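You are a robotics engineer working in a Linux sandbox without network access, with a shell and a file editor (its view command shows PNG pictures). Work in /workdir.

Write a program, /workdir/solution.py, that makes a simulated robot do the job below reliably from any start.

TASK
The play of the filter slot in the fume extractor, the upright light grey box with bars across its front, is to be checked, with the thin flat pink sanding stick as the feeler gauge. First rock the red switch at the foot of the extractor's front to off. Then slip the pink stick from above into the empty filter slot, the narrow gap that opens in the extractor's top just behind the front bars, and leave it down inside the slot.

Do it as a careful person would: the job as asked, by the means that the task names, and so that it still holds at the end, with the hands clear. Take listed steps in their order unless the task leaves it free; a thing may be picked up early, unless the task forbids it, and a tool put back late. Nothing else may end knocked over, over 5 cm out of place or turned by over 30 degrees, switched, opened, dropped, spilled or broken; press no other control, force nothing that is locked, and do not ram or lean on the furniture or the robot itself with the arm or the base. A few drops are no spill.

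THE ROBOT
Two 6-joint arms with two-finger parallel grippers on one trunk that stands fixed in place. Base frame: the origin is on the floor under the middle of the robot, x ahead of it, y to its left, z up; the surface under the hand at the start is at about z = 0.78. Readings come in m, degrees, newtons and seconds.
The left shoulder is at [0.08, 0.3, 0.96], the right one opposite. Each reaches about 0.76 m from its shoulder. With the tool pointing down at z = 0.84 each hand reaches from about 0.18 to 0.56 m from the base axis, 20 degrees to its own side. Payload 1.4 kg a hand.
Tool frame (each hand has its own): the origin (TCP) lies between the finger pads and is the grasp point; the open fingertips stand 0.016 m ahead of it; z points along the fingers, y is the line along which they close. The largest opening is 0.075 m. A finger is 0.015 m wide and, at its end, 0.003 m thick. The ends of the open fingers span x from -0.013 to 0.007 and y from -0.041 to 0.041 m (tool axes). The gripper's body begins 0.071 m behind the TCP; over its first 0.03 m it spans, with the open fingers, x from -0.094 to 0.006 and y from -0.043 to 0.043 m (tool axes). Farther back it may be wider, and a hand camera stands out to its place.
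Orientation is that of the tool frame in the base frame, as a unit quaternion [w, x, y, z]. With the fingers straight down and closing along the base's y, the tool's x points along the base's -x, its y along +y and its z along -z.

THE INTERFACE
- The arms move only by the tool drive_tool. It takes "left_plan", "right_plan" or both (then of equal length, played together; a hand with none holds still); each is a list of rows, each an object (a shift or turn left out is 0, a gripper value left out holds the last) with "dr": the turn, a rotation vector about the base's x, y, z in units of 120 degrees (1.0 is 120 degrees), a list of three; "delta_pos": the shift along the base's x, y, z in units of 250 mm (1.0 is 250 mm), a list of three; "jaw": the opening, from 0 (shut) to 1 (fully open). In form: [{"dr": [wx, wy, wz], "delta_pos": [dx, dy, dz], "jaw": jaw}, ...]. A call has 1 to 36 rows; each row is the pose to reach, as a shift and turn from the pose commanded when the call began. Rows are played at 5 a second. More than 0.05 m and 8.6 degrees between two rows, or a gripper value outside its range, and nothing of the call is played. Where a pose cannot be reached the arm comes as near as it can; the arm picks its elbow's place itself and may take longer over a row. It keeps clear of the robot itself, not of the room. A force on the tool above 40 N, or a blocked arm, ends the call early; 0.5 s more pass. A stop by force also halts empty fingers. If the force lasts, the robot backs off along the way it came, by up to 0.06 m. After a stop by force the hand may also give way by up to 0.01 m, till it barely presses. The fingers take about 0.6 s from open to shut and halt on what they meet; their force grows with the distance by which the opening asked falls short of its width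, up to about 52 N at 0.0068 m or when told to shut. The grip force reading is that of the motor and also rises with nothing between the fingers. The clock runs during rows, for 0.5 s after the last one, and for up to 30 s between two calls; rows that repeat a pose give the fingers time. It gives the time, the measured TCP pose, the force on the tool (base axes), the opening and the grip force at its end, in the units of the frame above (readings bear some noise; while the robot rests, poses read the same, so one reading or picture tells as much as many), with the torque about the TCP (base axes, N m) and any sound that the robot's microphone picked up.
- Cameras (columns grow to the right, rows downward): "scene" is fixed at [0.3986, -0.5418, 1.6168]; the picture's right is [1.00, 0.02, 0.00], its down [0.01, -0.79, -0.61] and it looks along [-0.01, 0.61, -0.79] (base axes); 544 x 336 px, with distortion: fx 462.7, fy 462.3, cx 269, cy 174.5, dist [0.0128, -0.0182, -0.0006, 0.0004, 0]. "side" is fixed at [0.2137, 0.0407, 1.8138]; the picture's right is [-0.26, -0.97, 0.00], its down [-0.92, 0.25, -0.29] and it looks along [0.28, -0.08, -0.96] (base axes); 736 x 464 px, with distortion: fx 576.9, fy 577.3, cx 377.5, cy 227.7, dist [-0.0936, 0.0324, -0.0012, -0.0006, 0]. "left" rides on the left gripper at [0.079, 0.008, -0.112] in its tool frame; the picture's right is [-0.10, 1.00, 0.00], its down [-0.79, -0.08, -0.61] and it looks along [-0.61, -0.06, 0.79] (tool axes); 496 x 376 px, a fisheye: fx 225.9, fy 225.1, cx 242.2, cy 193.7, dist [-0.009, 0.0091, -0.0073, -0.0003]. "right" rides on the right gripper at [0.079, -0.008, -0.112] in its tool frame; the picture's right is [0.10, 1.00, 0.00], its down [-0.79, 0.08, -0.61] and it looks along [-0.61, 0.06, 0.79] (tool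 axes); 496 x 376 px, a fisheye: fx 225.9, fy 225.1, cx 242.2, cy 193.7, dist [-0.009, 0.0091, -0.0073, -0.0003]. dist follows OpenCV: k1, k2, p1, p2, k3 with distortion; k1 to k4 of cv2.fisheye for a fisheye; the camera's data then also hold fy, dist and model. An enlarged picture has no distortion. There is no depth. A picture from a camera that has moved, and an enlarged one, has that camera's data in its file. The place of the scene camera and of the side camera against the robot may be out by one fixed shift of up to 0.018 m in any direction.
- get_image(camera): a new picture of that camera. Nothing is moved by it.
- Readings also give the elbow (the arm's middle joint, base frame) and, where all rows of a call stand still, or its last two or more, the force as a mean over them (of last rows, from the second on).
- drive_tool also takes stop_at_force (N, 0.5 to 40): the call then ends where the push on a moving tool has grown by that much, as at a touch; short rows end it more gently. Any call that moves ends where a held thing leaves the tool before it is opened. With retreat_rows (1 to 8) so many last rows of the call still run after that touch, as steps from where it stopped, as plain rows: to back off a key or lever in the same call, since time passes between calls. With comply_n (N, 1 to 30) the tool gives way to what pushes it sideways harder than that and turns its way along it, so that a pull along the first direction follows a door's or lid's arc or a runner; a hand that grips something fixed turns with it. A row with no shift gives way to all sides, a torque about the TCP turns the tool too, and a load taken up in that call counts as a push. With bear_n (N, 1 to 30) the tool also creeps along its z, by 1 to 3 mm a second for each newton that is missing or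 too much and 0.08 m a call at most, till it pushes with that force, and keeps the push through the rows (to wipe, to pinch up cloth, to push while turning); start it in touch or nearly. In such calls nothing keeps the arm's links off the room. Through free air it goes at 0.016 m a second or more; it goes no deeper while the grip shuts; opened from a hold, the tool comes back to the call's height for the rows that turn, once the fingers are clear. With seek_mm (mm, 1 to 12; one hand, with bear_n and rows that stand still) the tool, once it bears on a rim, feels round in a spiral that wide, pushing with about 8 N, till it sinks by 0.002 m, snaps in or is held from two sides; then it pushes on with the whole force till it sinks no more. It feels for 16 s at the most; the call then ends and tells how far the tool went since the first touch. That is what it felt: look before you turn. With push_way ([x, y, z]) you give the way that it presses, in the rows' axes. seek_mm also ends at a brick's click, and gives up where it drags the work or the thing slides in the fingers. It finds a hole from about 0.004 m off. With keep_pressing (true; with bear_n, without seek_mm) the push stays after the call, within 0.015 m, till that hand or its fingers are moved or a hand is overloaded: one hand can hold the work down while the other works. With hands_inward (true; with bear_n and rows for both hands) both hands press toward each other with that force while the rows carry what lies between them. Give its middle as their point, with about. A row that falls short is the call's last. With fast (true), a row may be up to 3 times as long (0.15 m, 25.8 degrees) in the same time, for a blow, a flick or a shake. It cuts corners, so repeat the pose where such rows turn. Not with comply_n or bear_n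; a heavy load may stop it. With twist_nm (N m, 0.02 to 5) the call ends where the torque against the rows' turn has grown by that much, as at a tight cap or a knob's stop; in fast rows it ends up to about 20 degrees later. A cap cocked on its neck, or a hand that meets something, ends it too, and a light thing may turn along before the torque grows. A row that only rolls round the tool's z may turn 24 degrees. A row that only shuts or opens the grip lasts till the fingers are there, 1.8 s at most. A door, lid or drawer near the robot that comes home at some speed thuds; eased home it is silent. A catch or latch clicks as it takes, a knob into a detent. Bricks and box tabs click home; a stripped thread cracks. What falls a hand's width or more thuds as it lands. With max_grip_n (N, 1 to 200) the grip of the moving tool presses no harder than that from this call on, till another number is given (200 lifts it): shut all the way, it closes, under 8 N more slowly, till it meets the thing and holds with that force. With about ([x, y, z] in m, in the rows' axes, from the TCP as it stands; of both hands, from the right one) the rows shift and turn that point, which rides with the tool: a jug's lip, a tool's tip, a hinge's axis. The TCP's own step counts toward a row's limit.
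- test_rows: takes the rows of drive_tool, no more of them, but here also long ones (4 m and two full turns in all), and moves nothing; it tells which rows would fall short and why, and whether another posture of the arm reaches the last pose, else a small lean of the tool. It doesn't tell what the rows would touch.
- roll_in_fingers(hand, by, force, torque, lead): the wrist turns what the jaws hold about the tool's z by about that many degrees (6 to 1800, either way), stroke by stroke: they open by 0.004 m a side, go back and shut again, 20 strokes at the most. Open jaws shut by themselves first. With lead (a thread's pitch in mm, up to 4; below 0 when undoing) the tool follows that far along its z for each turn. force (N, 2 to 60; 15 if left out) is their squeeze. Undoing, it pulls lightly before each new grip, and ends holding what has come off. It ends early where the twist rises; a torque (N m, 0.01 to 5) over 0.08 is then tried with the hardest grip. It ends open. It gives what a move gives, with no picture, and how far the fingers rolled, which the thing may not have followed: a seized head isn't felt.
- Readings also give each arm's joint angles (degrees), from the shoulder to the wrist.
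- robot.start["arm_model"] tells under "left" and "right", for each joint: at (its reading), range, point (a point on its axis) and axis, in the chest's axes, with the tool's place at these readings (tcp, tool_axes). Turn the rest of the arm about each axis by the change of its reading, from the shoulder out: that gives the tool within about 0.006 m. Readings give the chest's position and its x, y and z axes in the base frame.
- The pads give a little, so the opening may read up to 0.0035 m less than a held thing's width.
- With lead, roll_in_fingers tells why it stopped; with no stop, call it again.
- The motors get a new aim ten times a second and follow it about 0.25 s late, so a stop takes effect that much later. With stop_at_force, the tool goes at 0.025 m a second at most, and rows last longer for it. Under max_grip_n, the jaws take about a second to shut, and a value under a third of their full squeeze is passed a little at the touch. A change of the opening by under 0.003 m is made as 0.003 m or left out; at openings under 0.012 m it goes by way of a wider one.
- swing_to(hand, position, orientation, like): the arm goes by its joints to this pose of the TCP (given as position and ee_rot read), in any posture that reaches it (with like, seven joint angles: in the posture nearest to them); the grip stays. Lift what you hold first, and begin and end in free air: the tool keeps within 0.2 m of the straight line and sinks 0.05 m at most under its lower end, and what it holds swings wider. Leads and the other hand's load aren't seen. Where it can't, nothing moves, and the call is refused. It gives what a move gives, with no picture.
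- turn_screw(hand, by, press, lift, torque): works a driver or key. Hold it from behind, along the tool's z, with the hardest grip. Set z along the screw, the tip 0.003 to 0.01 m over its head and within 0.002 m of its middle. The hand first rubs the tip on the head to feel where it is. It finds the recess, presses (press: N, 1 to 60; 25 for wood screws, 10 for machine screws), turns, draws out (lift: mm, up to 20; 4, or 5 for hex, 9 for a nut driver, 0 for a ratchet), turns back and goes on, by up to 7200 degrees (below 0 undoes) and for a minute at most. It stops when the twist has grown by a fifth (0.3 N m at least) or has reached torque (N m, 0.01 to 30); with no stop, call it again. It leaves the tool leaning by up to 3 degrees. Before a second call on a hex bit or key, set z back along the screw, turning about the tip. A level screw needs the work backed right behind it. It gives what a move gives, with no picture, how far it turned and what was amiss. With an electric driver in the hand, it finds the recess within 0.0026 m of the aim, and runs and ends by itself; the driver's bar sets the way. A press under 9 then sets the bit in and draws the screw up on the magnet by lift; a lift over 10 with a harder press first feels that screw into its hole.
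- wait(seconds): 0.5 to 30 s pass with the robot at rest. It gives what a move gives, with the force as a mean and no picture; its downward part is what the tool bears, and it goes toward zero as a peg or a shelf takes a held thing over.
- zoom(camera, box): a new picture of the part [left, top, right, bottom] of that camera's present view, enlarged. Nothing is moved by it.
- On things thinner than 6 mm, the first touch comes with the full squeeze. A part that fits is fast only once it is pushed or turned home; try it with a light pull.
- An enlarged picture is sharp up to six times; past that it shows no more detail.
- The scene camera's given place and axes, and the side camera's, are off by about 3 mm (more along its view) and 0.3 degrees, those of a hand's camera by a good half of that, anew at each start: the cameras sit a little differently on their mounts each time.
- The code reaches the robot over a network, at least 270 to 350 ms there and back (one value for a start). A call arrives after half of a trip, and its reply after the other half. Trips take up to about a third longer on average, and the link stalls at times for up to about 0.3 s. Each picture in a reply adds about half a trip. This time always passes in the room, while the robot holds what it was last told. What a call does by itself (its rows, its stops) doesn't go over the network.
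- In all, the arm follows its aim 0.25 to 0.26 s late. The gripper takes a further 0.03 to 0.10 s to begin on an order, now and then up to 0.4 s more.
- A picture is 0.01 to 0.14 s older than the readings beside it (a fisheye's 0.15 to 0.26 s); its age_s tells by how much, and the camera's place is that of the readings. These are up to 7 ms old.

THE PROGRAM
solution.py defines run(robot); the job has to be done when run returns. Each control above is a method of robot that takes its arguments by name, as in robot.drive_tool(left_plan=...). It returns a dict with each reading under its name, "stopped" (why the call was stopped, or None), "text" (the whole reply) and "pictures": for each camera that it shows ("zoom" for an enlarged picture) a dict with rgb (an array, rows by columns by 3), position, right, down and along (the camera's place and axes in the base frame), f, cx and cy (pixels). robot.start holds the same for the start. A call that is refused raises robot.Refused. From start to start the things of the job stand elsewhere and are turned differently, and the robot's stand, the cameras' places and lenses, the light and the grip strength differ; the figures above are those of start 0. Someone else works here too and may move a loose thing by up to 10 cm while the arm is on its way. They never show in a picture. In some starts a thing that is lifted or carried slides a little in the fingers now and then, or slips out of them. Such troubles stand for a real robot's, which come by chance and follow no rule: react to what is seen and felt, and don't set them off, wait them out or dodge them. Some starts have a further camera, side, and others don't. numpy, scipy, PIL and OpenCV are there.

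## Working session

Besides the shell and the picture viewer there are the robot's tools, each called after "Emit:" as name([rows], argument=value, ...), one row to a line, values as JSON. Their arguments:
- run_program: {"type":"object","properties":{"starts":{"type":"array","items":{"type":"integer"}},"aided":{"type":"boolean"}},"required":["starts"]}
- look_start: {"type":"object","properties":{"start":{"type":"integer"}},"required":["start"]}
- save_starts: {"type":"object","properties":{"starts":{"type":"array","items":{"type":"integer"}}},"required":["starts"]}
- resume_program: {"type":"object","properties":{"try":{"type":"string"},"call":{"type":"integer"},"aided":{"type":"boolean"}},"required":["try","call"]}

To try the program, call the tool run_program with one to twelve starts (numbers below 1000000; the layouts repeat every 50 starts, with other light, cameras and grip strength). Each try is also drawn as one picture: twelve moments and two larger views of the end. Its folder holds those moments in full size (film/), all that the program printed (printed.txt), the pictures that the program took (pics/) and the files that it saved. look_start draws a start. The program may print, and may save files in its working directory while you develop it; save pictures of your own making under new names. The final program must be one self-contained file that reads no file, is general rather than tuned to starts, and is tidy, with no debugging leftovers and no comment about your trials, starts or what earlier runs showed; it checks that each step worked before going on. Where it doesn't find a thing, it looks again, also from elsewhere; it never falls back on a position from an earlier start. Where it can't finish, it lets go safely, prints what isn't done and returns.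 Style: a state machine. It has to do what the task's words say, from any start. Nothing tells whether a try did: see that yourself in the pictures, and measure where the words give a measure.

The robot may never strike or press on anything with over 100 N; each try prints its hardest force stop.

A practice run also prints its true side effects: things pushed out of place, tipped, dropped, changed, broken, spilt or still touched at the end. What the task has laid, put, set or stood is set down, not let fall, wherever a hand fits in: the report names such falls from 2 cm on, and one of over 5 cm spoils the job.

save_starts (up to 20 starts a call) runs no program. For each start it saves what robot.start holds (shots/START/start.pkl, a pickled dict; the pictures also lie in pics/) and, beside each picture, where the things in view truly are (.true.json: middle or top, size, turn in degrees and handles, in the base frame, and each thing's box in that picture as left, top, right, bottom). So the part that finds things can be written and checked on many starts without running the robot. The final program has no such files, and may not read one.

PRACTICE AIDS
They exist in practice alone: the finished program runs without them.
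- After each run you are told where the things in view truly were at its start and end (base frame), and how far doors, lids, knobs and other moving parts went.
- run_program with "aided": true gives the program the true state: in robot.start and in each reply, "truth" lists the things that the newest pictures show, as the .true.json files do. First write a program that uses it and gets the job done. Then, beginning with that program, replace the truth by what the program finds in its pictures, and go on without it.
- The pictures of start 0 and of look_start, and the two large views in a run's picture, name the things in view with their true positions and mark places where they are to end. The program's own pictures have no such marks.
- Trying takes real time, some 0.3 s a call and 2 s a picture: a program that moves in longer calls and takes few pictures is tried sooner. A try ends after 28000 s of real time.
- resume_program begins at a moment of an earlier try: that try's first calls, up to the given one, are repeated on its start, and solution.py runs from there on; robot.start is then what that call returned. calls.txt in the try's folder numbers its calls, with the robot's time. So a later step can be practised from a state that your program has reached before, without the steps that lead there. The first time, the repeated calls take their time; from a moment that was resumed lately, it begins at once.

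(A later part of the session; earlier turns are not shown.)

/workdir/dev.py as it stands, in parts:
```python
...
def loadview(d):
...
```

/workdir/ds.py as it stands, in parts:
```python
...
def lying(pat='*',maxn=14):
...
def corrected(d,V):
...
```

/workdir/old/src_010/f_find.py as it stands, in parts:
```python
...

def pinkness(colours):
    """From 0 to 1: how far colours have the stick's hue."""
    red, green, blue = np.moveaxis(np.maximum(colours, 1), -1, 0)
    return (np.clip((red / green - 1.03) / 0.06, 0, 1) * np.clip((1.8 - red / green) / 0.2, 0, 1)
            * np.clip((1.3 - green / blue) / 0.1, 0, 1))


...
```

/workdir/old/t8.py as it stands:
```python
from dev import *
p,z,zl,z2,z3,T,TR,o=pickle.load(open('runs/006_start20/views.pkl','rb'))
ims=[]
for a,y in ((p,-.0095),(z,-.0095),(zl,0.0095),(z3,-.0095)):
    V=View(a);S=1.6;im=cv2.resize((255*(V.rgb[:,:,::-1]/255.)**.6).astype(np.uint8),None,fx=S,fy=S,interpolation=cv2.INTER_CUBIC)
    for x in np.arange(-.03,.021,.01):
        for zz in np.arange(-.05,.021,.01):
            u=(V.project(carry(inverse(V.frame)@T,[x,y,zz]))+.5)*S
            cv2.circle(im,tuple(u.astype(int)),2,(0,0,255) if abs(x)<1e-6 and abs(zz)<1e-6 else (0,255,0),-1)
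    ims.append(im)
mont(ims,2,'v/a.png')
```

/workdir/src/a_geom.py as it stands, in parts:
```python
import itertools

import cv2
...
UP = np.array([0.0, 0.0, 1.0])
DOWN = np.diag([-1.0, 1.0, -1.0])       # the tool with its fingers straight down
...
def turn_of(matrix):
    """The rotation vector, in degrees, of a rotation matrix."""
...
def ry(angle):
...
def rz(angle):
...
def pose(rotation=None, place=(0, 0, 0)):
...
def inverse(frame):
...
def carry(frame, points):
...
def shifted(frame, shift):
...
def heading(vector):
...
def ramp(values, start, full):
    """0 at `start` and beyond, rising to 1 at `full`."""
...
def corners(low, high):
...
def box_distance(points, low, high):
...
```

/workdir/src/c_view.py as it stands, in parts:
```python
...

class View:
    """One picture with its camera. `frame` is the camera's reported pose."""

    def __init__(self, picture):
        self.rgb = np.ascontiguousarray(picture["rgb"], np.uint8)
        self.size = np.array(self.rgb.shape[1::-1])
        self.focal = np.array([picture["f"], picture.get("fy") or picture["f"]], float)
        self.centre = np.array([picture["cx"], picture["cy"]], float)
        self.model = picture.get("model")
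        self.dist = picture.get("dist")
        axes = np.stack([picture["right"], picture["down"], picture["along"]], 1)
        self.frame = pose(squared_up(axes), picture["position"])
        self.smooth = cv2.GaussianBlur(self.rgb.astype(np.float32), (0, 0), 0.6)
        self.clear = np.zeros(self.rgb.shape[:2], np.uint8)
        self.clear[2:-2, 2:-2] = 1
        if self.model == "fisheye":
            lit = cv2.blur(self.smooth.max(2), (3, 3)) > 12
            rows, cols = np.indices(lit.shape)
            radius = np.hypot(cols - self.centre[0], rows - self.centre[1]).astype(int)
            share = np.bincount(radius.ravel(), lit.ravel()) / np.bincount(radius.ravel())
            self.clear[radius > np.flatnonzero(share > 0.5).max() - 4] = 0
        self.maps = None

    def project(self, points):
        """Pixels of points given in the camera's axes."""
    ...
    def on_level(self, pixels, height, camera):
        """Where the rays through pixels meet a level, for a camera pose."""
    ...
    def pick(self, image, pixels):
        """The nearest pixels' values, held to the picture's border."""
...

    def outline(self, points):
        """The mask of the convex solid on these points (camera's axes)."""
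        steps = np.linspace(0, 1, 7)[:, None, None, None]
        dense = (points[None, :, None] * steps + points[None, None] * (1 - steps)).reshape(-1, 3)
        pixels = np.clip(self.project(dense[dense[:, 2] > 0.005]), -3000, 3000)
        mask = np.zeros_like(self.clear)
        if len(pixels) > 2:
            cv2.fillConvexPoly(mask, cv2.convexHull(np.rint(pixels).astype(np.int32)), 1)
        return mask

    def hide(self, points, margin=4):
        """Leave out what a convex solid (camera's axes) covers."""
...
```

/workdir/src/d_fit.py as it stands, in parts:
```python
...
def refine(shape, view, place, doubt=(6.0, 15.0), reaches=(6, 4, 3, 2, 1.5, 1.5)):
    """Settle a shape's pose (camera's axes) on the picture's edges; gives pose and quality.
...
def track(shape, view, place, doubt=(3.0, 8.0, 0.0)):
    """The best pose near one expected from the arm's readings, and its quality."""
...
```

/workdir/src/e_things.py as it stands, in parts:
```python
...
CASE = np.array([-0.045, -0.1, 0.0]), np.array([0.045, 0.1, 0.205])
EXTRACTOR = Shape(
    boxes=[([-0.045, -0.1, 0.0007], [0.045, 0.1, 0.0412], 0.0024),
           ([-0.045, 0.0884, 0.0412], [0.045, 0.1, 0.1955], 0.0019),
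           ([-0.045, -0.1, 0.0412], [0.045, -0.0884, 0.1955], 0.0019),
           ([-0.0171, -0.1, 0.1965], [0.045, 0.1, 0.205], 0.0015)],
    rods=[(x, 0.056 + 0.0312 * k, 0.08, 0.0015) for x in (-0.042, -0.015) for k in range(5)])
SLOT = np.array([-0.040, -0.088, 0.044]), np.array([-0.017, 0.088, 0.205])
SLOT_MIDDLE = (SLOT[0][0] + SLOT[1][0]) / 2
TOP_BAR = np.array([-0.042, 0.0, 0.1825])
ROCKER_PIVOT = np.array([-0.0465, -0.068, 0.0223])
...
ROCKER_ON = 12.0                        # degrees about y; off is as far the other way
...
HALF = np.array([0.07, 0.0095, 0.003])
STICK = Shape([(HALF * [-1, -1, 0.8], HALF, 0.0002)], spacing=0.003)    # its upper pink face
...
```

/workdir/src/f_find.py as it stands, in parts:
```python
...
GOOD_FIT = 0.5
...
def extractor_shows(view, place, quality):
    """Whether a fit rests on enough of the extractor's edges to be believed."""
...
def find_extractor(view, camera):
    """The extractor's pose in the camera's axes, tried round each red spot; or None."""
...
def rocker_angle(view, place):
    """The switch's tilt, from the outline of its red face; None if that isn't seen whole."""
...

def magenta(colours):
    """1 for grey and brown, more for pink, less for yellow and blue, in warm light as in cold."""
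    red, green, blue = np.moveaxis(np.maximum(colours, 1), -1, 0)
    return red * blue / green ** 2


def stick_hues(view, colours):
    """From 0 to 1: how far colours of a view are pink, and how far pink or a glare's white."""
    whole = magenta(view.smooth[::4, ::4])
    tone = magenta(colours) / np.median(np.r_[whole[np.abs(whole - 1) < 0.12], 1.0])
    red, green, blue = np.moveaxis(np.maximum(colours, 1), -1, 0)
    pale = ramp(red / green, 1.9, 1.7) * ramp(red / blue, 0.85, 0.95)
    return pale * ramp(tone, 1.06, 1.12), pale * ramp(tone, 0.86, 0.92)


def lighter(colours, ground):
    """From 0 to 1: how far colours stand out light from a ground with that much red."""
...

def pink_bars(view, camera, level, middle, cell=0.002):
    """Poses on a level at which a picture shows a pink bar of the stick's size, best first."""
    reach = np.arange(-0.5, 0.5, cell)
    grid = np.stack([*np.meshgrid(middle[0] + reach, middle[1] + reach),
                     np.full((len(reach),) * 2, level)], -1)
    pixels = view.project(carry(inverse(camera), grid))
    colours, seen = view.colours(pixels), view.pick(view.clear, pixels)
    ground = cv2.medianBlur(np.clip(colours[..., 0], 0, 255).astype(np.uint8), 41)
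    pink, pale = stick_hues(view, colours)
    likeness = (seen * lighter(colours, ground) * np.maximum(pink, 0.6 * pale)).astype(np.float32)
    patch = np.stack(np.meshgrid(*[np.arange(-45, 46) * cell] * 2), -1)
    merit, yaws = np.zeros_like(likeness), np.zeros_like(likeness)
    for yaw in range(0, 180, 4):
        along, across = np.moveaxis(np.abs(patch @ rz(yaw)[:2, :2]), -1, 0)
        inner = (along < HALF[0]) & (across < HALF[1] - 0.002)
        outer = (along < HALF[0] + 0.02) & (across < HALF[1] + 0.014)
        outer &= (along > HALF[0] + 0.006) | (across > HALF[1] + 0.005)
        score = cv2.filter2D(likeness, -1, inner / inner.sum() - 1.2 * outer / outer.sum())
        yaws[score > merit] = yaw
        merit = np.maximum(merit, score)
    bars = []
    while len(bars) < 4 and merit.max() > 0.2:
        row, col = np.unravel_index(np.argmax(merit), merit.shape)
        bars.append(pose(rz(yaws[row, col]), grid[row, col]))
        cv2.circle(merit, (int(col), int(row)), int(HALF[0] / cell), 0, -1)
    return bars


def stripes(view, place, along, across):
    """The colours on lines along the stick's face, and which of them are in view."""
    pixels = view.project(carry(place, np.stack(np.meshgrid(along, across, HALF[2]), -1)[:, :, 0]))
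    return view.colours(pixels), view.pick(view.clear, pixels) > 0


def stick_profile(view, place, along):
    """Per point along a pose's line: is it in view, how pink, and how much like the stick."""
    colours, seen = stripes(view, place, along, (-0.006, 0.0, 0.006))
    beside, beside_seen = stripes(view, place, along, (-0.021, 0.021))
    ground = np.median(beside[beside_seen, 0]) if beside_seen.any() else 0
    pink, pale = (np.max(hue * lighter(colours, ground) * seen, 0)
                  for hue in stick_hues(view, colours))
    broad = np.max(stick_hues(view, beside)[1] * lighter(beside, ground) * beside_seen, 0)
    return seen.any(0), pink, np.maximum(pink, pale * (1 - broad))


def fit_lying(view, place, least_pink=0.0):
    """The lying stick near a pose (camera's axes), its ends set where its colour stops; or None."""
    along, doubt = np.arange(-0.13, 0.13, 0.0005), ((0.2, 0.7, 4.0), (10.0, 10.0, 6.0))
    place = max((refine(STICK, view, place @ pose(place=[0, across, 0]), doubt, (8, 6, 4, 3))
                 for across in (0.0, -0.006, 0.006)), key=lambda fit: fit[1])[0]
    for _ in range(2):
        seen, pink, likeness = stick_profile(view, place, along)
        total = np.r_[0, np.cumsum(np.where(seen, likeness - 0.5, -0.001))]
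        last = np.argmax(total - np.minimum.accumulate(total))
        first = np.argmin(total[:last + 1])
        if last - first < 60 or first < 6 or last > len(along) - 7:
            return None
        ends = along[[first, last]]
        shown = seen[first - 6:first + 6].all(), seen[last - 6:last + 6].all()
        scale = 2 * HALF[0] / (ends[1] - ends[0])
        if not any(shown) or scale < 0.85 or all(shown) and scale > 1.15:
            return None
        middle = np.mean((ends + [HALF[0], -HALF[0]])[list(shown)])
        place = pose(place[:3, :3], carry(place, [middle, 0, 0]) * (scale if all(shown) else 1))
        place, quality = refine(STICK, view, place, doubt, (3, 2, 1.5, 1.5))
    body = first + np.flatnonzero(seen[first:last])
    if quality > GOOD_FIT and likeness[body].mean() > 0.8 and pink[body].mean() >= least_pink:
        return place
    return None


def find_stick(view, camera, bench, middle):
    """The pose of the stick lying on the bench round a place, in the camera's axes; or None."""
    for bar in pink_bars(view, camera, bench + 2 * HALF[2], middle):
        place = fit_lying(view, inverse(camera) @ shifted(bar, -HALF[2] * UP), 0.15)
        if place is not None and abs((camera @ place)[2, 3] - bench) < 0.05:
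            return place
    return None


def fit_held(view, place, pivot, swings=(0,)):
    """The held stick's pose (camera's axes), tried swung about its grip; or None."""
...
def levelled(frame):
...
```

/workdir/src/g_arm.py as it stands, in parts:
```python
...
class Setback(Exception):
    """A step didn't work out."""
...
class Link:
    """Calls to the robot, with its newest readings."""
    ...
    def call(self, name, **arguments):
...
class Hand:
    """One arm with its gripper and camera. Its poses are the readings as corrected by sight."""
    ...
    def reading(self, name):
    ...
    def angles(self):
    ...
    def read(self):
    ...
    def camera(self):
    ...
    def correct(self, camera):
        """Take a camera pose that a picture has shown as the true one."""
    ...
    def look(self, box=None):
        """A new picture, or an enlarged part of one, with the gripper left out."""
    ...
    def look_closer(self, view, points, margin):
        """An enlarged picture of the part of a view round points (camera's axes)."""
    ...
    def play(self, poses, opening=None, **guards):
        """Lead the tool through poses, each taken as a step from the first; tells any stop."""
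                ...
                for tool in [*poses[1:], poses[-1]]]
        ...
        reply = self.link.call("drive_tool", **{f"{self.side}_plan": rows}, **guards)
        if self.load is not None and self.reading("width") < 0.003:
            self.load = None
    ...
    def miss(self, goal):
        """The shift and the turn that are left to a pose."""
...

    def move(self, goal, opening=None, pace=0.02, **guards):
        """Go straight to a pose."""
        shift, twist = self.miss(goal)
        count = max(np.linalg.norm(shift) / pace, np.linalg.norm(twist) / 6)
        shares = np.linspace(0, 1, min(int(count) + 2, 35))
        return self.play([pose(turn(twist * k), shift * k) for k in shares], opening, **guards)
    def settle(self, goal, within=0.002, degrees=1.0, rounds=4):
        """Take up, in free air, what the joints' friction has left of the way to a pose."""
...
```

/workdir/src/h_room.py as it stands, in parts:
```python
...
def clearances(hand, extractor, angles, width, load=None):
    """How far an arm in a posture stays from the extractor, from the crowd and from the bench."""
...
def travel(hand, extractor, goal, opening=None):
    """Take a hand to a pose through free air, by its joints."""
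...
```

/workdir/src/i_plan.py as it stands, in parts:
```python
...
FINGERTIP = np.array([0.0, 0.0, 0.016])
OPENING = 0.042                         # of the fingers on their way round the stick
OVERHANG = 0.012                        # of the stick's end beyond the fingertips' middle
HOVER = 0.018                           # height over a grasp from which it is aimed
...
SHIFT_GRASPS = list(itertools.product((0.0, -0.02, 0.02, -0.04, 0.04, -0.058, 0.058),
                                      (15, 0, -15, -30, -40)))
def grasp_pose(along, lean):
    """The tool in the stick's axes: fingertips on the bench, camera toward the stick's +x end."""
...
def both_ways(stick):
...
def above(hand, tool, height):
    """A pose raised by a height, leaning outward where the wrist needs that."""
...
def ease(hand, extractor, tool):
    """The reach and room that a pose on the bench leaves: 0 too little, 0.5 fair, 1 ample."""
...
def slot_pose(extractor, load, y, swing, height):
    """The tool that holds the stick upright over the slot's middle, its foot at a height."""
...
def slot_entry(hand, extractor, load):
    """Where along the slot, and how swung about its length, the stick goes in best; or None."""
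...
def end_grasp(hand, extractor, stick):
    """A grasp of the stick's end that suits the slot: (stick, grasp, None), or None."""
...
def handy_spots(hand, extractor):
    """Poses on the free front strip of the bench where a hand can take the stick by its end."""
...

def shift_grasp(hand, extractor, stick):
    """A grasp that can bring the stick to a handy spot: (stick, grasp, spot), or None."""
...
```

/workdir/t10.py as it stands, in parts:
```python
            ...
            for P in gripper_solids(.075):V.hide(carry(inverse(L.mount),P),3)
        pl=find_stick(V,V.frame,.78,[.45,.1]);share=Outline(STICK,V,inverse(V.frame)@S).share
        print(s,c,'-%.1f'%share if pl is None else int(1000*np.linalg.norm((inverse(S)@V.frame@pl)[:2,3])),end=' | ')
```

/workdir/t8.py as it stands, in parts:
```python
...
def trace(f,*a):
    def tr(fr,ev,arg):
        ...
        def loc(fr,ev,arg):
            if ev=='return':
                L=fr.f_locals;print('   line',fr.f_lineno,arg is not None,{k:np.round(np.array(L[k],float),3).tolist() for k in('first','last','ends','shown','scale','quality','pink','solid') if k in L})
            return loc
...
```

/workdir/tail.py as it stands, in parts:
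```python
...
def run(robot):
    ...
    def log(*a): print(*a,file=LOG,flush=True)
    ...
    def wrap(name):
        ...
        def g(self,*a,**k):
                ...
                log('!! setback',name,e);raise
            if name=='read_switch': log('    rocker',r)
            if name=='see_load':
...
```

View /workdir/v/a.png

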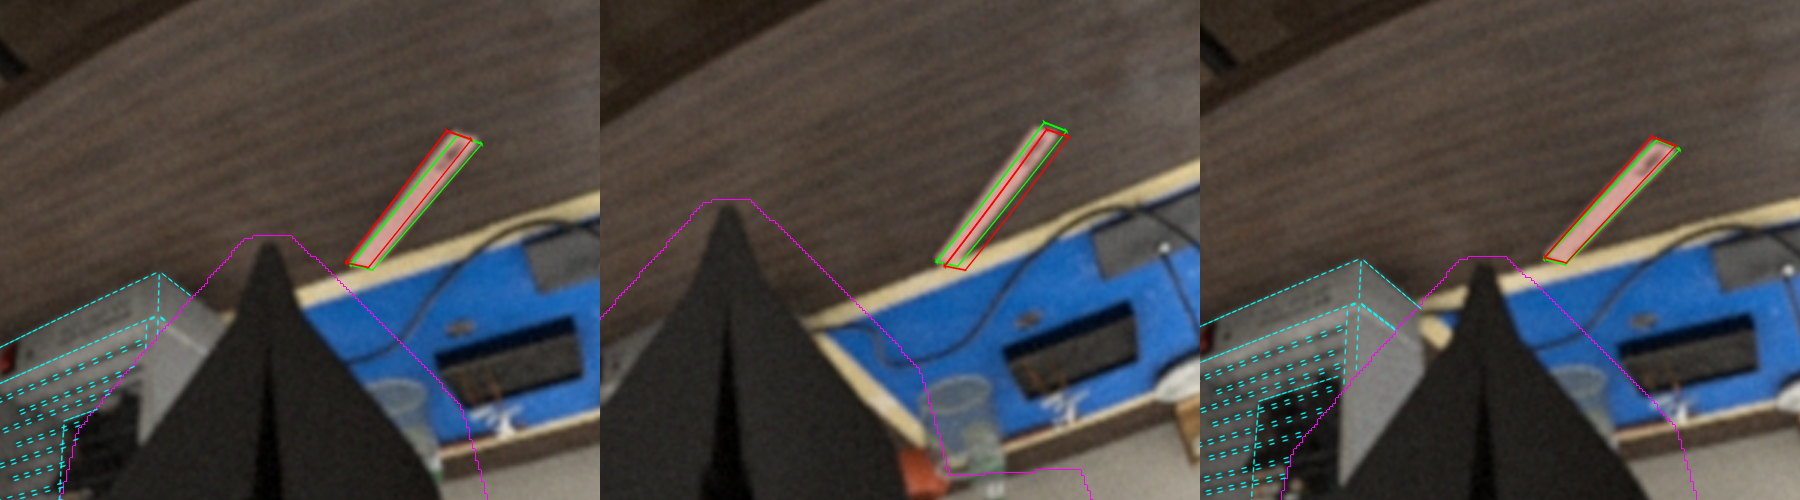

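```bash
cd /workdir && python3 - <<'E'
p='src/f_find.py';s=open(p).read()
a=s.index('def stick_hues');b=s.index('def pink_bars')
s=s[:a]+'''def pinkness(view, colours):
    """From 0 to 1: how far colours of a view have the stick's hue."""
    red, green, blue = np.moveaxis(np.maximum(colours, 1), -1, 0)
    return (ramp(magenta(colours) / view.tint, 1.06, 1.12) * ramp(red / green, 1.9, 1.7)
            * ramp(red / blue, 0.9, 1.0))


def pink_and_glare(view, colours, ground):
    """From 0 to 1: how far colours stand out pink, or white, from a ground with that much red."""
    red, _, blue = np.moveaxis(colours, -1, 0)
    ground = np.clip(ground, 15, 100)
    return (pinkness(view, colours) * ramp(red / ground, 1.2, 1.65),
            ramp(magenta(colours) / view.tint, 0.86, 0.92)
            * ramp(np.minimum(red, blue) / ground, 1.7, 2.1))


'''+s[b:]
a=s.index('def magenta');b=s.index('def pinkness')
mag=s[a:b];s=s[:a]+s[b:]
s=s.replace('''    pink, pale = stick_hues(view, colours)
    likeness = (seen * lighter(colours, ground) * np.maximum(pink, 0.6 * pale)).astype(np.float32)
''','''    pink, glare = pink_and_glare(view, colours, ground)
    likeness = (seen * np.maximum(pink, 0.6 * glare)).astype(np.float32)
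''')
s=s.replace('''    pink, pale = (np.max(hue * lighter(colours, ground) * seen, 0)
                  for hue in stick_hues(view, colours))
    broad = np.max(stick_hues(view, beside)[1] * lighter(beside, ground) * beside_seen, 0)
    return seen.any(0), pink, np.maximum(pink, pale * (1 - broad))
''','''    pink, glare = np.max(np.array(pink_and_glare(view, colours, ground)) * seen, 1)
    broad = np.max(pink_and_glare(view, beside, ground)[1] * beside_seen, 0)
    return seen.any(0), pink, np.minimum(pink + glare * (1 - broad), 1)
''')
open(p,'w').write(s)
p='src/c_view.py';s=open(p).read()
s=s.replace('class View:',mag+'class View:')
s=s.replace('''        self.clear = np.zeros(''','''        tones = magenta(self.smooth[::4, ::4])
        self.tint = np.median(np.r_[tones[np.abs(tones - 1) < 0.12], 1.0])
        self.clear = np.zeros(''')
open(p,'w').write(s)
E
sed -i "s/if k in L})/if k in L and np.size(L[k])<4})/" t8.py; python3 t10.py | cut -c1-1500
```

```text
010_start16 7 seek_stick [-15.3 -13.3  17. ] -0.4 share 1.00
010_start16 11 seek_stick [-12.6 -12.9  16.9] 0.2 share 1.00
010_start16 18 seek_stick [-3.  -8.8  9.9] 0.5 share 1.00
010_start16 19 close_in [11.  -3.1  6.9] 1.0 share 1.00
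010_start16 20 close_in [12.7 -4.2  6.2] 0.6 share 1.00
010_start16 22 close_in [ 9.9 -1.3  7. ] 0.8 share 1.00
010_start18 7 seek_stick [ -3.7 -12.4   7.9] 0.6 share 1.00
010_start18 13 close_in [ -0.4  -8.1 -16.6] 1.1 share 1.00
010_start18 14 close_in [  1.1  -8.5 -16.9] 0.9 share 1.00
010_start3 10 seek_stick [14.4 10.6 19.1] -0.5 share 1.00
010_start3 11 seek_stick NONE share 1.00
010_start3 12 seek_stick NONE share 1.00
010_start3 13 seek_stick NONE share 1.00
010_start3 18 seek_stick NONE share 1.00
010_start3 21 seek_stick NONE share 1.00
010_start3 26 seek_stick NONE share 1.00
010_start3 29 seek_stick NONE share 1.00
010_start3 34 seek_stick NONE share 1.00
010_start3 37 seek_stick NONE share 1.00
010_start3 42 seek_stick NONE share 1.00
010_start3 45 seek_stick NONE share 1.00
010_start9 7 seek_stick [-7.2  8.6  8.8] 0.5 share 1.00
010_start9 13 close_in [ -8.   -3.2 -10.4] 0.9 share 1.00
010_start9 14 close_in [-5.6 -4.8 -9.8] 0.7 share 0.93
56 1.7237281799316406
0 left 10 | 0 scene 15 | 0 side 10 | 1 left 6 | 1 scene -1.0 | 1 side -1.0 | 2 left 7 | 2 scene -1.0 | 2 side 12 | 3 left -0.1 | 3 scene -1.0 | 3 side 8 | 4 left 4 | 4 scene 13 | 4 side 9 | 5 left 3 | 5 scene -1.0 | 5 side 10 | 6 left 12 | 6 scene 6 | 6 side 9 | 7 left 7 | 7 scene -1.0 | 7 side 18 | 8 left 7 | 8 scene 15 | 8 side -1.0 | 9 left 6 | 9 scene 16 | 9 side 12 | 10 left 3 | 10 scene -1.0 | 10 side 5 | 11 left 1 | 11 scene -1.0 | 11 side 14 | 12 left 15 | 12 scene 49 | 12 side 17 | 13 left 11 | 13 scene -1.0 | 13 side 11 | 14 left 8 | 14 scene -1.0 | 14 side 10 | 15 left 2 | 15 scene -1.0 | 15 side 15 | 16 left 21 | 16 scene 10 | 16 side 13 | 17 left 18 | 17 scene -1.0 | 17 side 10 | 18 left 1 | 18 scene -1.0 | 18 side 8 | 19 left 1 | 19 scene -1.0 | 19 side 13 | 20 left -0.1 | 20 scene -1.0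 | 20 side 7 | 21 left 4 | 21 scene -1.0 | 21 side 7 | 22 left 10 | 22 scene 25 | 22 side 13 | 23 left 2 | 23 scene 10 | 23 side 16 | 24 left 21 | 24 scene -1.0 | 24 side 5 | 25 left 3 | 25 scene 16 | 25 side 11 | 26 left 6 | 26 scene 23 | 26 side 10 | 27 left 11 | 27 scene -1.0 | 27 side -1.0 | 28 left 9 | 28 scene 21 | 28 side 14 | 29 left 5 | 29 scene -1.0 | 29 side 9 | 
```

```bash
cd /workdir && cat > t9.py <<'E'
from ds import *
from t8 import trace
for run,k,d,S in lying('010_start3'):
    if k not in(11,12,13,18): continue
    V=loadview(d);cam=corrected(d,V);print(k,round(V.tint,2))
    bars=pink_bars(V,cam,d['TE'][2,3]+.006,cam[:3,3])
    pl=inverse(cam)@shifted(bars[0],-HALF[2]*UP)
    trace(fit_lying,V,pl)
    al=np.arange(-.11,-.06,.005)
    c,s=stripes(V,pl,al,(-.006,0,.006));g=np.median(stripes(V,pl,al,(-.021,.021))[0][...,0])
    if k in(13,18):print(c[1].round().astype(int).tolist(),g,(magenta(c[1])/V.tint).round(2),stick_profile(V,pl,al)[2].round(1))
E
python3 t9.py | cut -c1-500
```

```text
11 0.96
   line 564 False {'first': 43.0, 'last': 405.0, 'ends': [-0.108, 0.073], 'shown': [1.0, 1.0], 'scale': 0.773}
12 0.96
   line 564 False {'first': 41.0, 'last': 406.0, 'ends': [-0.109, 0.073], 'shown': [1.0, 1.0], 'scale': 0.767}
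13 0.98
   line 564 False {'first': 45.0, 'last': 405.0, 'ends': [-0.107, 0.073], 'shown': [1.0, 1.0], 'scale': 0.778}
[[156, 156, 158], [183, 174, 159], [199, 187, 157], [206, 190, 156], [205, 189, 154], [195, 179, 145], [165, 149, 117], [145, 124, 99], [172, 139, 120], [206, 160, 148]] 81.655426 [1.03 0.98 0.91 0.91 0.9  0.89 0.89 0.95 1.08 1.2 ] [0.6 0.6 0.9 0.8 0.3 0.  0.  0.  0.8 1. ]
18 0.97
   line 564 False {'first': 67.0, 'last': 405.0, 'ends': [-0.096, 0.073], 'shown': [0.0, 1.0], 'scale': 0.828}
[[165, 165, 163], [196, 187, 165], [211, 196, 164], [216, 200, 165], [212, 195, 160], [197, 180, 147], [171, 152, 123], [153, 127, 103], [186, 147, 129], [209, 163, 149]] 99.984695 [1.01 0.95 0.92 0.91 0.91 0.92 0.93 1.   1.14 1.21] [0.  1.  1.  1.  0.7 0.  0.  0.  1.  1. ]
```

```bash
cd /workdir && python3 - <<'E'
p='src/f_find.py';s=open(p).read()
a=s.index('def stick_profile');b=s.index('def find_stick')
s=s[:a]+'''def stick_profile(view, place, along):
    """Per point along a pose's line: is it in view, how pink, and how much a narrow glare."""
    colours, seen = stripes(view, place, along, (-0.006, 0.0, 0.006))
    beside, beside_seen = stripes(view, place, along, (-0.021, 0.021))
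    ground = np.median(beside[beside_seen, 0]) if beside_seen.any() else 0
    pink, glare = np.max(np.array(pink_and_glare(view, colours, ground)) * seen, 1)
    broad = np.max(pink_and_glare(view, beside, ground)[1] * beside_seen, 0)
    return seen.any(0), pink, np.minimum(glare * (1 - broad), 1 - pink)


def stick_run(along, seen, likeness):
    """The stretch of a profile that is like the stick: (misfit in length, middle, scale)."""
    total = np.r_[0, np.cumsum(np.where(seen, likeness - 0.5, -0.001))]
    last = np.argmax(total - np.minimum.accumulate(total))
    first = np.argmin(total[:last + 1])
    if last - first < 60 or first < 6 or last > len(along) - 7:
        return np.inf, 0.0, 1.0
    ends = along[[first, last]]
    shown = [seen[end - 6:end + 6].all() for end in (first, last)]
    if not any(shown):
        return np.inf, 0.0, 1.0
    middle, scale = np.mean((ends + [HALF[0], -HALF[0]])[shown]), 2 * HALF[0] / np.ptp(ends)
    if all(shown):
        return abs(np.log(scale)), middle, scale
    return 0.04 + max(0.0, -np.log(scale)), middle, 1.0


def fit_lying(view, place, least_pink=0.0):
    """The lying stick near a pose (camera's axes), its ends set where its colour stops; or None."""
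    along, doubt = np.arange(-0.13, 0.13, 0.0005), ((0.2, 0.7, 4.0), (10.0, 10.0, 6.0))
    place = max((refine(STICK, view, place @ pose(place=[0, across, 0]), doubt, (8, 6, 4, 3))
                 for across in (0.0, -0.006, 0.006)), key=lambda fit: fit[1])[0]
    for _ in range(2):
        seen, pink, glare = stick_profile(view, place, along)
        misfit, middle, scale = min(stick_run(along, seen, pink + trust * glare)
                                    for trust in (1.0, 0.6, 0.0))
        if misfit > 0.15:
            return None
        place = pose(place[:3, :3], carry(place, [middle, 0, 0]) * scale)
        place, quality = refine(STICK, view, place, doubt, (3, 2, 1.5, 1.5))
    body = seen & (np.abs(along - middle) < HALF[0])
    solid = np.mean((pink + glare)[body]) > 0.8 and np.mean(pink[body]) >= least_pink
    return place if solid and quality > GOOD_FIT else None


'''+s[b:]
open(p,'w').write(s)
E
sed -i "s/'first','last','ends','shown','scale','quality','pink','solid'/'misfit','middle','scale','quality','solid'/" t8.py; python3 t10.py | cut -c1-1500
```

```text
010_start16 7 seek_stick [-15.3 -13.3  17. ] -0.4 share 1.00
010_start16 11 seek_stick [-12.6 -12.9  16.9] 0.2 share 1.00
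010_start16 18 seek_stick [-3.  -8.8  9.9] 0.5 share 1.00
010_start16 19 close_in [11.  -3.1  6.9] 1.0 share 1.00
010_start16 20 close_in [12.7 -4.2  6.2] 0.6 share 1.00
010_start16 22 close_in [ 9.9 -1.3  7. ] 0.8 share 1.00
010_start18 7 seek_stick [ -3.7 -12.4   7.9] 0.6 share 1.00
010_start18 13 close_in [ -0.4  -8.1 -16.6] 1.1 share 1.00
010_start18 14 close_in [  1.1  -8.5 -16.9] 0.9 share 1.00
010_start3 10 seek_stick [14.4 10.6 19.1] -0.5 share 1.00
010_start9 7 seek_stick [-7.2  8.6  8.8] 0.5 share 1.00
010_start9 13 close_in [ -8.   -3.2 -10.4] 0.9 share 1.00
010_start9 14 close_in [-5.6 -4.8 -9.8] 0.7 share 0.93
56 1.7043423652648926
0 left 10 | 0 scene 15 | 0 side 10 | 1 left 6 | 1 scene -1.0 | 1 side -1.0 | 2 left 7 | 2 scene -1.0 | 2 side 12 | 3 left -0.1 | 3 scene -1.0 | 3 side 8 | 4 left 4 | 4 scene 13 | 4 side 9 | 5 left 3 | 5 scene -1.0 | 5 side 10 | 6 left 12 | 6 scene 6 | 6 side 9 | 7 left 7 | 7 scene -1.0 | 7 side 18 | 8 left 7 | 8 scene 15 | 8 side -1.0 | 9 left 6 | 9 scene 16 | 9 side 12 | 10 left 3 | 10 scene -1.0 | 10 side 5 | 11 left 1 | 11 scene 35 | 11 side 14 | 12 left 15 | 12 scene 49 | 12 side 17 | 13 left 11 | 13 scene -1.0 | 13 side 11 | 14 left 8 | 14 scene -1.0 | 14 side 10 | 15 left 2 | 15 scene -1.0 | 15 side 15 | 16 left 21 | 16 scene 10 | 16 side 13 | 17 left 18 | 17 scene -1.0 | 17 side 10 | 18 left 1 | 18 scene -1.0 | 18 side 8 | 19 left 1 | 19 scene -1.0 | 19 side 13 | 20 left -0.1 | 20 scene -1.0 | 20 side 7 | 21 left 4 | 21 scene -1.0 | 21 side 7 | 22 left 10 | 22 scene 25 | 22 side 13 | 23 left 2 | 23 scene 9 | 23 side 16 | 24 left 21 | 24 scene -1.0 | 24 side 5 | 25 left 3 | 25 scene 16 | 25 side 11 | 26 left 6 | 26 scene 23 | 26 side 10 | 27 left 11 | 27 scene -1.0 | 27 side -1.0 | 28 left 9 | 28 scene 21 | 28 side 14 | 29 left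 5 | 29 scene -1.0 | 29 side 9 | 
```

```bash
cd /workdir && python3 - <<'E'
def sub(p,*pairs):
    s=open(p).read()
    for a,b in pairs:
        assert s.count(a)==1,(p,a,s.count(a));s=s.replace(a,b)
    open(p,'w').write(s)
sub('src/f_find.py',
('''def pink_bars(view, camera, level, middle, cell=0.002):
    """Poses on a level at which a picture shows a pink bar of the stick's size, best first."""
    reach = np.arange(-0.5, 0.5, cell)
    grid = np.stack([*np.meshgrid(middle[0] + reach, middle[1] + reach),
                     np.full((len(reach),) * 2, level)], -1)
    pixels = view.project(carry(inverse(camera), grid))
    colours, seen = view.colours(pixels), view.pick(view.clear, pixels)
''','''def pink_bars(view, bench, cell=0.002):
    """Poses on the bench at which a picture shows a pink bar of the stick's size, best first."""
    xs, ys = np.arange(-0.4, 0.35, cell), np.arange(-0.6, 0.6, cell)
    colours, seen = view.patch(bench, xs, ys, 2 * HALF[2])
'''),
('''        bars.append(pose(rz(yaws[row, col]), grid[row, col]))
''','''        bars.append(bench @ pose(rz(yaws[row, col]), [xs[col], ys[row], HALF[2]]))
'''),
('''def stripes(view, place, along, across):
    """The colours on lines along the stick's face, and which of them are in view."""
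    pixels = view.project(carry(place, np.stack(np.meshgrid(along, across, HALF[2]), -1)[:, :, 0]))
    return view.colours(pixels), view.pick(view.clear, pixels) > 0


''',''),
('stripes(view, place, along, (-0.006, 0.0, 0.006))','view.patch(place, along, (-0.006, 0.0, 0.006), HALF[2])'),
('stripes(view, place, along, (-0.021, 0.021))','view.patch(place, along, (-0.021, 0.021), HALF[2])'),
('''def find_stick(view, camera, bench, middle):
    """The pose of the stick lying on the bench round a place, in the camera's axes; or None."""
    for bar in pink_bars(view, camera, bench + 2 * HALF[2], middle):
        place = fit_lying(view, inverse(camera) @ shifted(bar, -HALF[2] * UP), 0.15)
        if place is not None and abs((camera @ place)[2, 3] - bench) < 0.05:
            return place
    return None
''','''def find_stick(view, bench):
    """The stick lying round a pose on the bench, both in the camera's axes; or None."""
    for bar in pink_bars(view, bench):
        place = fit_lying(view, bar, 0.15)
        if place is not None:
            return place
    return None


def stick_in_slot(view, place):
    """Whether the stick shows behind the extractor's front bars, and not before its foot."""
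    def pink_area(x, low, high, cell=0.001):
        colours, seen = view.patch(place, x, np.arange(SLOT[0][1], SLOT[1][1], cell),
                                   np.arange(low, high, cell))
        return np.sum(pinkness(view, colours) * ramp(colours[..., 0], 30, 45) * seen) * cell ** 2

    face = 4 * HALF[0] * HALF[1]
    return (pink_area(SLOT_MIDDLE, SLOT[0][2], SLOT[1][2]) > 0.4 * face
            and pink_area(CASE[0][0], 0.004, SLOT[0][2] - 0.006) < 0.12 * face)
'''))
sub('src/c_view.py',('''    def outline(self, points):''','''    def patch(self, place, xs, ys, zs):
        """The colours on a flat grid in a pose's axes, and which of them are in view."""
        pixels = self.project(carry(place, np.stack(np.meshgrid(xs, ys, zs), -1).squeeze()))
        return self.colours(pixels), self.pick(self.clear, pixels) > 0

    def outline(self, points):'''))
sub('src/g_arm.py',('self.reading("width") < 0.003','self.reading("width") < HALF[1]'))
s=open('src/i_plan.py').read()
a=s.index('def shift_grasp')
s=s[:a]+'''def nearest_spot(hand, extractor, spots, stick, grasp):
    """The spot, of those that a grasp can reach, to which the stick has the least way; or None."""
    def effort(spot):
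        step = inverse(stick) @ spot
        return np.linalg.norm(step[:3, 3]) + np.linalg.norm(turn_of(step[:3, :3])) / 1000

    targets = sorted((way for spot in spots for way in both_ways(spot)), key=effort)
    return next((spot for spot in targets if ease(hand, extractor, spot @ grasp) > 0.55), None)


def shift_grasp(hand, extractor, stick):
    """A grasp that can bring the stick to a handy spot: (stick, grasp, spot), or None."""
    options = []
    for way, (along, lean) in itertools.product(both_ways(stick), SHIFT_GRASPS):
        grasp = grasp_pose(along, lean)
        spare = ease(hand, extractor, way @ grasp)
        if spare > 0:
            options.append((spare - 4 * abs(along) - abs(lean) / 300, way, grasp))
    spots = handy_spots(hand, extractor)
    for _, way, grasp in sorted(options, key=lambda option: -option[0]):
        spot = nearest_spot(hand, extractor, spots, way, grasp)
        if spot is not None:
            return way, grasp, spot
    return None


'''
open('src/i_plan.py','w').write(s)
E
cat > src/j_job.py <<'E'
# --------------------------------------------------------------------------
# The job
# --------------------------------------------------------------------------

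# Poses near the robot from which a hand looks over the bench: (x, y outward, z, pitch, swing).
LOOKOUTS = [(0.31, 0.25, 1.04, 45, -18), (0.31, 0.2, 1.0, 25, -20), (0.28, 0.3, 1.06, 50, -40),
            (0.28, 0.3, 1.06, 45, 10), (0.28, 0.14, 1.0, 15, -30)]
PARKED = (0.26, 0.36, 1.0, 30, 0)
OVER_TOP = 0.245                        # height of the stick's foot on its way over the extractor
MOST_SETBACKS = 10
MOST_STATES = 120


def station(hand, x, y, z, pitch, swing):
    return pose(rz(hand.outward * swing) @ ry(-pitch) @ DOWN, [x, hand.outward * y, z])


class Job:
    """A state machine: each state does one step, checks it and returns the next state."""

    def __init__(self, robot):
        self.link = Link(robot)
        self.left, self.right = Hand(self.link, "left"), Hand(self.link, "right")
        self.hand = self.left           # the hand at work on the stick
        self.extractor = None           # its pose, to which all else is related
        self.stick = self.grasp = self.spot = self.entry = None
        self.switched_off = self.slotted = False

    def run(self):
        state, setbacks = self.draw_back, 0
        for _ in range(MOST_STATES):
            try:
                state = state()
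            except Setback as setback:
                print(f"Setback in {state.__name__}: {setback}.")
                state, setbacks = self.recover, setbacks + 1
            if state is None or setbacks > MOST_SETBACKS:
                break
        self.finish()

    # ---- Looking and getting about

    def sight(self, hand):
        """Look with a hand and correct it by the extractor: (view, its pose there or None)."""
        view = hand.look()
        clear = view.clear.copy()
        if hand.load is not None:
            view.hide(carry(inverse(hand.mount) @ hand.load, corners(-HALF, HALF)), 5)
        place, quality = None, 0.0
        if self.extractor is not None:
            place, quality = track(EXTRACTOR, view, inverse(hand.camera()) @ self.extractor,
                                   (3.5, 10.0, 0.0))
        if place is None or not extractor_shows(view, place, quality):
            place = find_extractor(view, hand.camera())
        view.clear = clear
        if place is None:
            return view, None
        tool = inverse(hand.mount @ place)
        if self.extractor is None or not hand.near(self.extractor @ tool, 0.04, 10):
            facing = levelled(hand.camera() @ place)[:3, :3]
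            self.extractor = pose(facing, hand.pose()[:3, 3] - facing @ tool[:3, 3])
        hand.correct(self.extractor @ inverse(place))
        return view, place

    def must_sight(self, hand):
        view, place = self.sight(hand)
        if place is None:
            raise Setback("the extractor is not where it was")
        return view, place

    def go_to(self, hand, post):
        """Take an empty hand, with its fingers shut, to a lookout or to its parking place."""
        goal = station(hand, *post)
        if self.extractor is None:
            hand.move(goal, 0.0)
        elif not hand.near(goal, 0.03, 6):
            travel(hand, self.extractor, goal, 0.0)

    # ---- The extractor and its switch

    def draw_back(self):
        for hand in (self.left, self.right):
            here = hand.pose()
            hand.move(pose(here[:3, :3], [min(here[0, 3], 0.3), here[1, 3], 0.95]), 0.0)
        return self.seek_extractor

    def seek_extractor(self):
        for lookout, hand in itertools.product(LOOKOUTS, (self.right, self.left)):
            self.go_to(hand, lookout)
            if self.sight(hand)[1] is not None:
                return self.switch_off
        raise Setback("the extractor was not found")

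    def read_switch(self, hand):
        """The switch's tilt as a hand sees it, or None."""
        view, place = self.must_sight(hand)
        angle = rocker_angle(hand.look_closer(view, carry(place, [ROCKER_PIVOT]), 45), place)
        return rocker_angle(view, place) if angle is None else angle

    def switch_off(self):
        hand = self.right if carry(self.extractor, ROCKER_PIVOT)[1] < 0.03 else self.left
        attitude = ry(-45) @ DOWN @ rz(90 * hand.outward)
        tip = FINGERTIP + [-0.001, 0.002 * hand.outward, 0]

        def aim(x, z):
            return self.extractor @ pose(attitude, [x, ROCKER_PIVOT[1], z] - attitude @ tip)

        def reached():
            return carry(inverse(self.extractor) @ hand.pose(), tip)

        def press(height):
            hand.move(aim(-0.078, height + 0.002))
            self.must_sight(hand)
            for _ in range(12):
                if reached()[0] < -0.062:
                    hand.move(aim(reached()[0] + 0.003, height + 0.002))
            resting = hand.reading("force")
            for _ in range(14):
                rise = np.clip(height - reached()[2], -0.001, 0.002)
                hand.step(self.extractor[:3, :3] @ [0.003, 0, rise])
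                if ("click" in self.link.reading["text"] or reached()[0] > -0.048
                        or np.linalg.norm(hand.reading("force") - resting) > 9):
                    break
            hand.move(aim(-0.085, 0.02))

        travel(hand, self.extractor, aim(-0.125, 0.08), 0.0)
        self.must_sight(hand)
        for height in (0.0125, 0.0145, 0.011, None):
            hand.move(aim(-0.095, 0.04))
            angle = self.read_switch(hand)
            if angle is not None and angle < -ROCKER_ON / 4:
                break
            if height is None:
                raise Setback("the switch did not go over")
            press(height)
        self.switched_off = True
        self.go_to(hand, PARKED)
        return None if self.slotted else self.seek_stick

    # ---- Picking up the stick

    def spot_stick(self, view, camera, expected=None):
        """The pose of the stick where a view shows it on the bench, or None."""
        place = find_stick(view, inverse(camera) @ self.extractor)
        if place is None and expected is not None:
            place = fit_lying(view, inverse(camera) @ expected)
        if place is None:
            return None
        level = self.extractor[2, 3] + HALF[2]
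        middle = view.on_level(view.project(place[:3, 3]), level, camera)[0]
        return levelled(pose((camera @ place)[:3, :3], middle))

    def seek_stick(self):
        for hand in (self.left, self.right):
            for lookout in LOOKOUTS[1:] + LOOKOUTS[:1]:
                self.go_to(hand, lookout)
                self.stick = self.spot_stick(self.sight(hand)[0], hand.camera())
                if self.stick is not None:
                    return self.choose_grasp
            self.go_to(hand, PARKED)
        for name in sorted({"scene", "side"} & set(self.link.robot.start["pictures"])):
            view = View(self.link.call("get_image", camera=name)["pictures"][name])
            self.stick = self.spot_stick(view, view.frame)
            if self.stick is not None:
                return self.choose_grasp
        raise Setback("the pink stick was not found")

    def choose_grasp(self):
        for hand, other in itertools.permutations((self.left, self.right)):
            plan = (end_grasp(hand, self.extractor, self.stick)
                    or shift_grasp(hand, self.extractor, self.stick))
            if plan is not None:
                self.hand, (self.stick, self.grasp, self.spot) = hand, plan
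                self.go_to(other, PARKED)
                return self.close_in
        raise Setback("no hand can take the stick where it lies")

    def close_in(self):
        hand = self.hand
        travel(hand, self.extractor, above(hand, self.stick @ self.grasp, 0.08), OPENING)
        seen = self.spot_stick(self.sight(hand)[0], hand.camera(), self.stick)
        if seen is None:
            raise Setback("the stick is not where it was")
        seen = max(both_ways(seen), key=lambda way: way[:3, 0] @ self.stick[:3, 0])
        step, self.stick = inverse(self.stick) @ seen, seen
        if np.linalg.norm(step[:2, 3]) > 0.025 or abs(heading(step[:3, 0])) > 10:
            return self.choose_grasp
        for height in (0.045, HOVER):
            hand.settle(above(hand, self.stick @ self.grasp, height), 0.004, 1.5, 3)
            place = fit_lying(hand.look(), inverse(hand.camera()) @ self.stick)
            if place is None:
                raise Setback("the stick is no longer under the hand")
            hand.offset[2] += self.stick[2, 3] - (hand.camera() @ place)[2, 3]
            self.stick = levelled(hand.camera() @ place)
        return self.take

    def touch_down(self, hand, goal):
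        """Lower a hand onto the bench, and take the height that it finds as the bench's."""
        hand.settle(shifted(goal, 0.014 * UP), 0.002, 1.0, 3)
        for push in (5, 5, 7, 9, 11, 11):
            before = hand.pose()[2, 3]
            hand.move(shifted(goal, -0.01 * UP), pace=0.004, stop_at_force=push)
            rest = hand.miss(goal)[0][2]
            stuck = push > 10 and before - hand.pose()[2, 3] < 0.001
            if rest > -0.002 or stuck and rest > -0.015:
                hand.offset[2] += rest
                return
        raise Setback("the hand did not get down to the bench")

    def take(self):
        hand = self.hand
        self.touch_down(hand, self.stick @ self.grasp)
        hand.step(-0.003 * UP, 0.0, 3)
        if abs(hand.reading("width") - 2 * HALF[1]) > 0.005:
            hand.step(0.003 * UP, OPENING, 3)
            raise Setback("the fingers missed the stick")
        hand.load = inverse(self.grasp)
        hand.move(above(hand, hand.pose(), 0.04), pace=0.01)
        self.see_load(hand, hand.look())
        if self.spot is not None:
            return self.lay_handy
        along, _, height = carry(inverse(hand.load), FINGERTIP)
        if abs(along + HALF[0] - OVERHANG) > 0.009 or height > HALF[2] - 0.001:
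            raise Setback("the fingers hold the stick badly")
        return self.bring_to_slot

    def see_load(self, hand, view, ends=True):
        """Measure how the stick sits in the fingers; without `ends`, only how it is swung."""
        pivot = carry(inverse(hand.mount), FINGERTIP)
        place = fit_held(view, inverse(hand.mount) @ hand.load, pivot, range(-24, 25, 8))
        if place is None:
            raise Setback("the stick is not where the fingers took it")
        closer = hand.look_closer(view, carry(place, corners(-HALF, HALF)), 25)
        finer = fit_held(closer, place, pivot)
        load = hand.mount @ (place if finer is None else finer)
        if not ends:
            slid = carry(inverse(load), FINGERTIP) - carry(inverse(hand.load), FINGERTIP)
            load = load @ pose(place=[slid[0], 0, 0])
        hand.load = load

    def lay_handy(self):
        hand = self.hand
        goal = self.spot @ inverse(hand.load)
        travel(hand, self.extractor, above(hand, goal, 0.04))
        self.touch_down(hand, goal)
        hand.load = None
        hand.step(0 * UP, OPENING, 3)
        hand.move(above(hand, hand.pose(), 0.06))
        self.stick = self.spot
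        return self.choose_grasp

    # ---- Putting it into the slot

    def over_slot(self, height, back=0.0):
        tool = slot_pose(self.extractor, self.hand.load, *self.entry, height)
        return shifted(tool, -back * self.extractor[:3, 0])

    def foot(self):
        """The held stick's lower end, in the extractor's axes."""
        return carry(inverse(self.extractor) @ self.hand.pose() @ self.hand.load, [HALF[0], 0, 0])

    def bring_to_slot(self):
        hand = self.hand
        self.entry = slot_entry(hand, self.extractor, hand.load)
        if self.entry is None:
            raise Setback("the slot is out of reach with this grasp")
        travel(hand, self.extractor, self.over_slot(0.09, 0.08))
        self.see_load(hand, self.must_sight(hand)[0], ends=False)
        hand.settle(self.over_slot(0.11, 0.06), 0.005)
        self.must_sight(hand)
        hand.settle(self.over_slot(OVER_TOP, 0.06), 0.008, 2.0)
        self.see_load(hand, hand.look())
        hand.move(self.over_slot(OVER_TOP))
        return self.lower

    def sink(self, height):
        """Lower the upright stick in short steps that keep it on the slot's middle."""
        hand = self.hand
        for _ in range(16):
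            aside, _, foot = self.foot() - [SLOT_MIDDLE, 0, 0]
            if abs(aside) > 0.012 and foot < TOP_BAR[2]:
                raise Setback("the stick has missed the slot")
            astray = abs(aside) > 0.003 or not hand.near(self.over_slot(foot), 0.01, 1.5)
            if foot < height + 0.002 and not astray:
                return
            stopped = hand.move(self.over_slot(max(height, foot - (0.001 if astray else 0.009))))
            if stopped or hand.reading("force")[2] > 10 or np.ptp([*hand.reading("force"), 0]) > 30:
                break
        raise Setback("the stick does not go down freely")

    def lower(self):
        hand = self.hand
        self.sink(0.218)
        self.see_load(hand, hand.look())
        self.sink(0.218)
        for height in (0.192, 0.165, 0.125, 0.08):
            self.sink(height)
            self.see_load(hand, self.sight(hand)[0], ends=False)
        for _ in range(8):
            gap = carry(inverse(hand.pose()) @ self.extractor, TOP_BAR + [0, self.entry[0], 0])[0]
            if gap < 0.009:
                break
            hand.move(self.over_slot(self.foot()[2] - min(gap - 0.007, 0.007)))
        self.must_sight(hand)
        if abs(self.foot()[0] - SLOT_MIDDLE) > 0.012 or self.foot()[2] > SLOT[0][2] + 0.035:
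            raise Setback("the stick is not down in the slot")
        return self.let_go

    def let_go(self):
        hand = self.hand
        hand.load = None
        hand.step(0 * UP, 0.034, 3)
        clear = shifted(hand.pose(), 0.03 * UP)
        hand.move(clear, pace=0.006)
        hand.settle(clear, 0.012, 3.0)
        hand.move(shifted(clear, -0.08 * self.extractor[:3, 0]))
        return self.check

    def check(self):
        """See from the front whether the stick is in the slot and the switch still off."""
        self.go_to(self.hand, PARKED)
        for hand in (self.right, self.left):
            self.go_to(hand, LOOKOUTS[0])
            view, place = self.sight(hand)
            if place is not None:
                closer = hand.look_closer(view, carry(place, corners(*CASE)), 5)
                self.slotted = stick_in_slot(closer, place)
            if self.slotted:
                self.switched_off = (self.read_switch(hand) or 0) < ROCKER_ON / 2
                return None if self.switched_off else self.switch_off
            self.go_to(hand, PARKED)
        return self.seek_stick

    # ---- When a step hasn't worked out

    def recover(self):
        """Get clear; a stick that is still held is laid down, to be taken anew."""
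        hand = self.hand
        if hand.load is None:
            for hand in (self.left, self.right):
                if self.extractor is not None and clearances(
                        hand, self.extractor, hand.angles(), OPENING).min() < 0.04:
                    hand.move(shifted(above(hand, hand.pose(), 0.05),
                                      -0.015 * self.extractor[:3, 0]), pace=0.01)
            return self.check if self.switched_off else self.seek_extractor
        if self.entry is not None and box_distance(self.foot(), CASE[0], CASE[1] + 0.1 * UP) < 0.02:
            for height in np.linspace(self.foot()[2], OVER_TOP, 7)[1:]:
                hand.move(shifted(hand.pose(), (height - self.foot()[2]) * UP), pace=0.01)
            hand.move(self.over_slot(OVER_TOP, 0.08))
        self.spot = nearest_spot(hand, self.extractor, handy_spots(hand, self.extractor),
                                 hand.pose() @ hand.load, inverse(hand.load))
        if self.spot is None:
            hand.load = inverse(self.grasp)
            raise Setback("there is no place to lay the stick as it is held")
        return self.lay_handy

    def finish(self):
        """Lay down what is still held, take the hands clear and tell what is not done."""
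        for _ in range(3):
            with contextlib.suppress(Setback):
                if not (self.switched_off and self.slotted) and self.recover() == self.lay_handy:
                    self.lay_handy()
                for hand in (self.left, self.right):
                    self.go_to(hand, PARKED)
                break
        if not self.switched_off:
            print("Not done: the extractor is not switched off.")
        if not self.slotted:
            print("Not done: the pink stick is not seen in the filter slot.")


def run(robot):
    Job(robot).run()
E
python3 - <<'E'
def sub(p,*pairs):
    s=open(p).read()
    for a,b in pairs:
        assert s.count(a)==1,(p,a,s.count(a));s=s.replace(a,b)
    open(p,'w').write(s)
import os;os.chdir('/workdir')
sub('src/a_geom.py',('import itertools\n','import contextlib\nimport itertools\n'))
sub('src/g_arm.py',('''    def move(self, goal''','''    def near(self, goal, metres, degrees):
        shift, twist = self.miss(goal)
        return np.linalg.norm(shift) < metres and np.linalg.norm(twist) < degrees

    def move(self, goal'''),('''            shift, twist = self.miss(goal)
            if np.linalg.norm(shift) < within and np.linalg.norm(twist) < degrees:
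''','''            if self.near(goal, within, degrees):
'''))
sub('src/j_job.py',('''            if stopped or hand.reading("force")[2] > 10 or np.ptp([*hand.reading("force"), 0]) > 30:
''','''            if stopped or np.any(np.abs(hand.reading("force")) > [18, 18, 10]):
'''))
sub('tail.py',("snd=[l","snd=[l"),("            if name=='read_switch'","            if name=='check': log('    slotted',self.slotted)\n            if name=='read_switch'"))
E
sed -i 's/find_stick(V,cam,d\[.TE.\]\[2,3\],cam\[:3,3\])/find_stick(V,inverse(cam)@d["TE"])/; s/find_stick(V,V.frame,.78,\[.45,.1\])/find_stick(V,inverse(V.frame)@TE)/' t10.py
python3 t10.py '010*' | grep -c NONE; ./build.sh tail.py; cat runs/010_*/log.txt | awk '/^== /{s=$2} s=="lower" && / tip .* F /' | sed 's/.* F \[//; s/\].*//' | awk '{for(i=1;i<=3;i++){a=$i<0?-$i:$i; if(a>m[i])m[i]=a}} END{print m[1],m[2],m[3]}'
```

```text
0
1414 solution.py
6.5 10.8 4.
```

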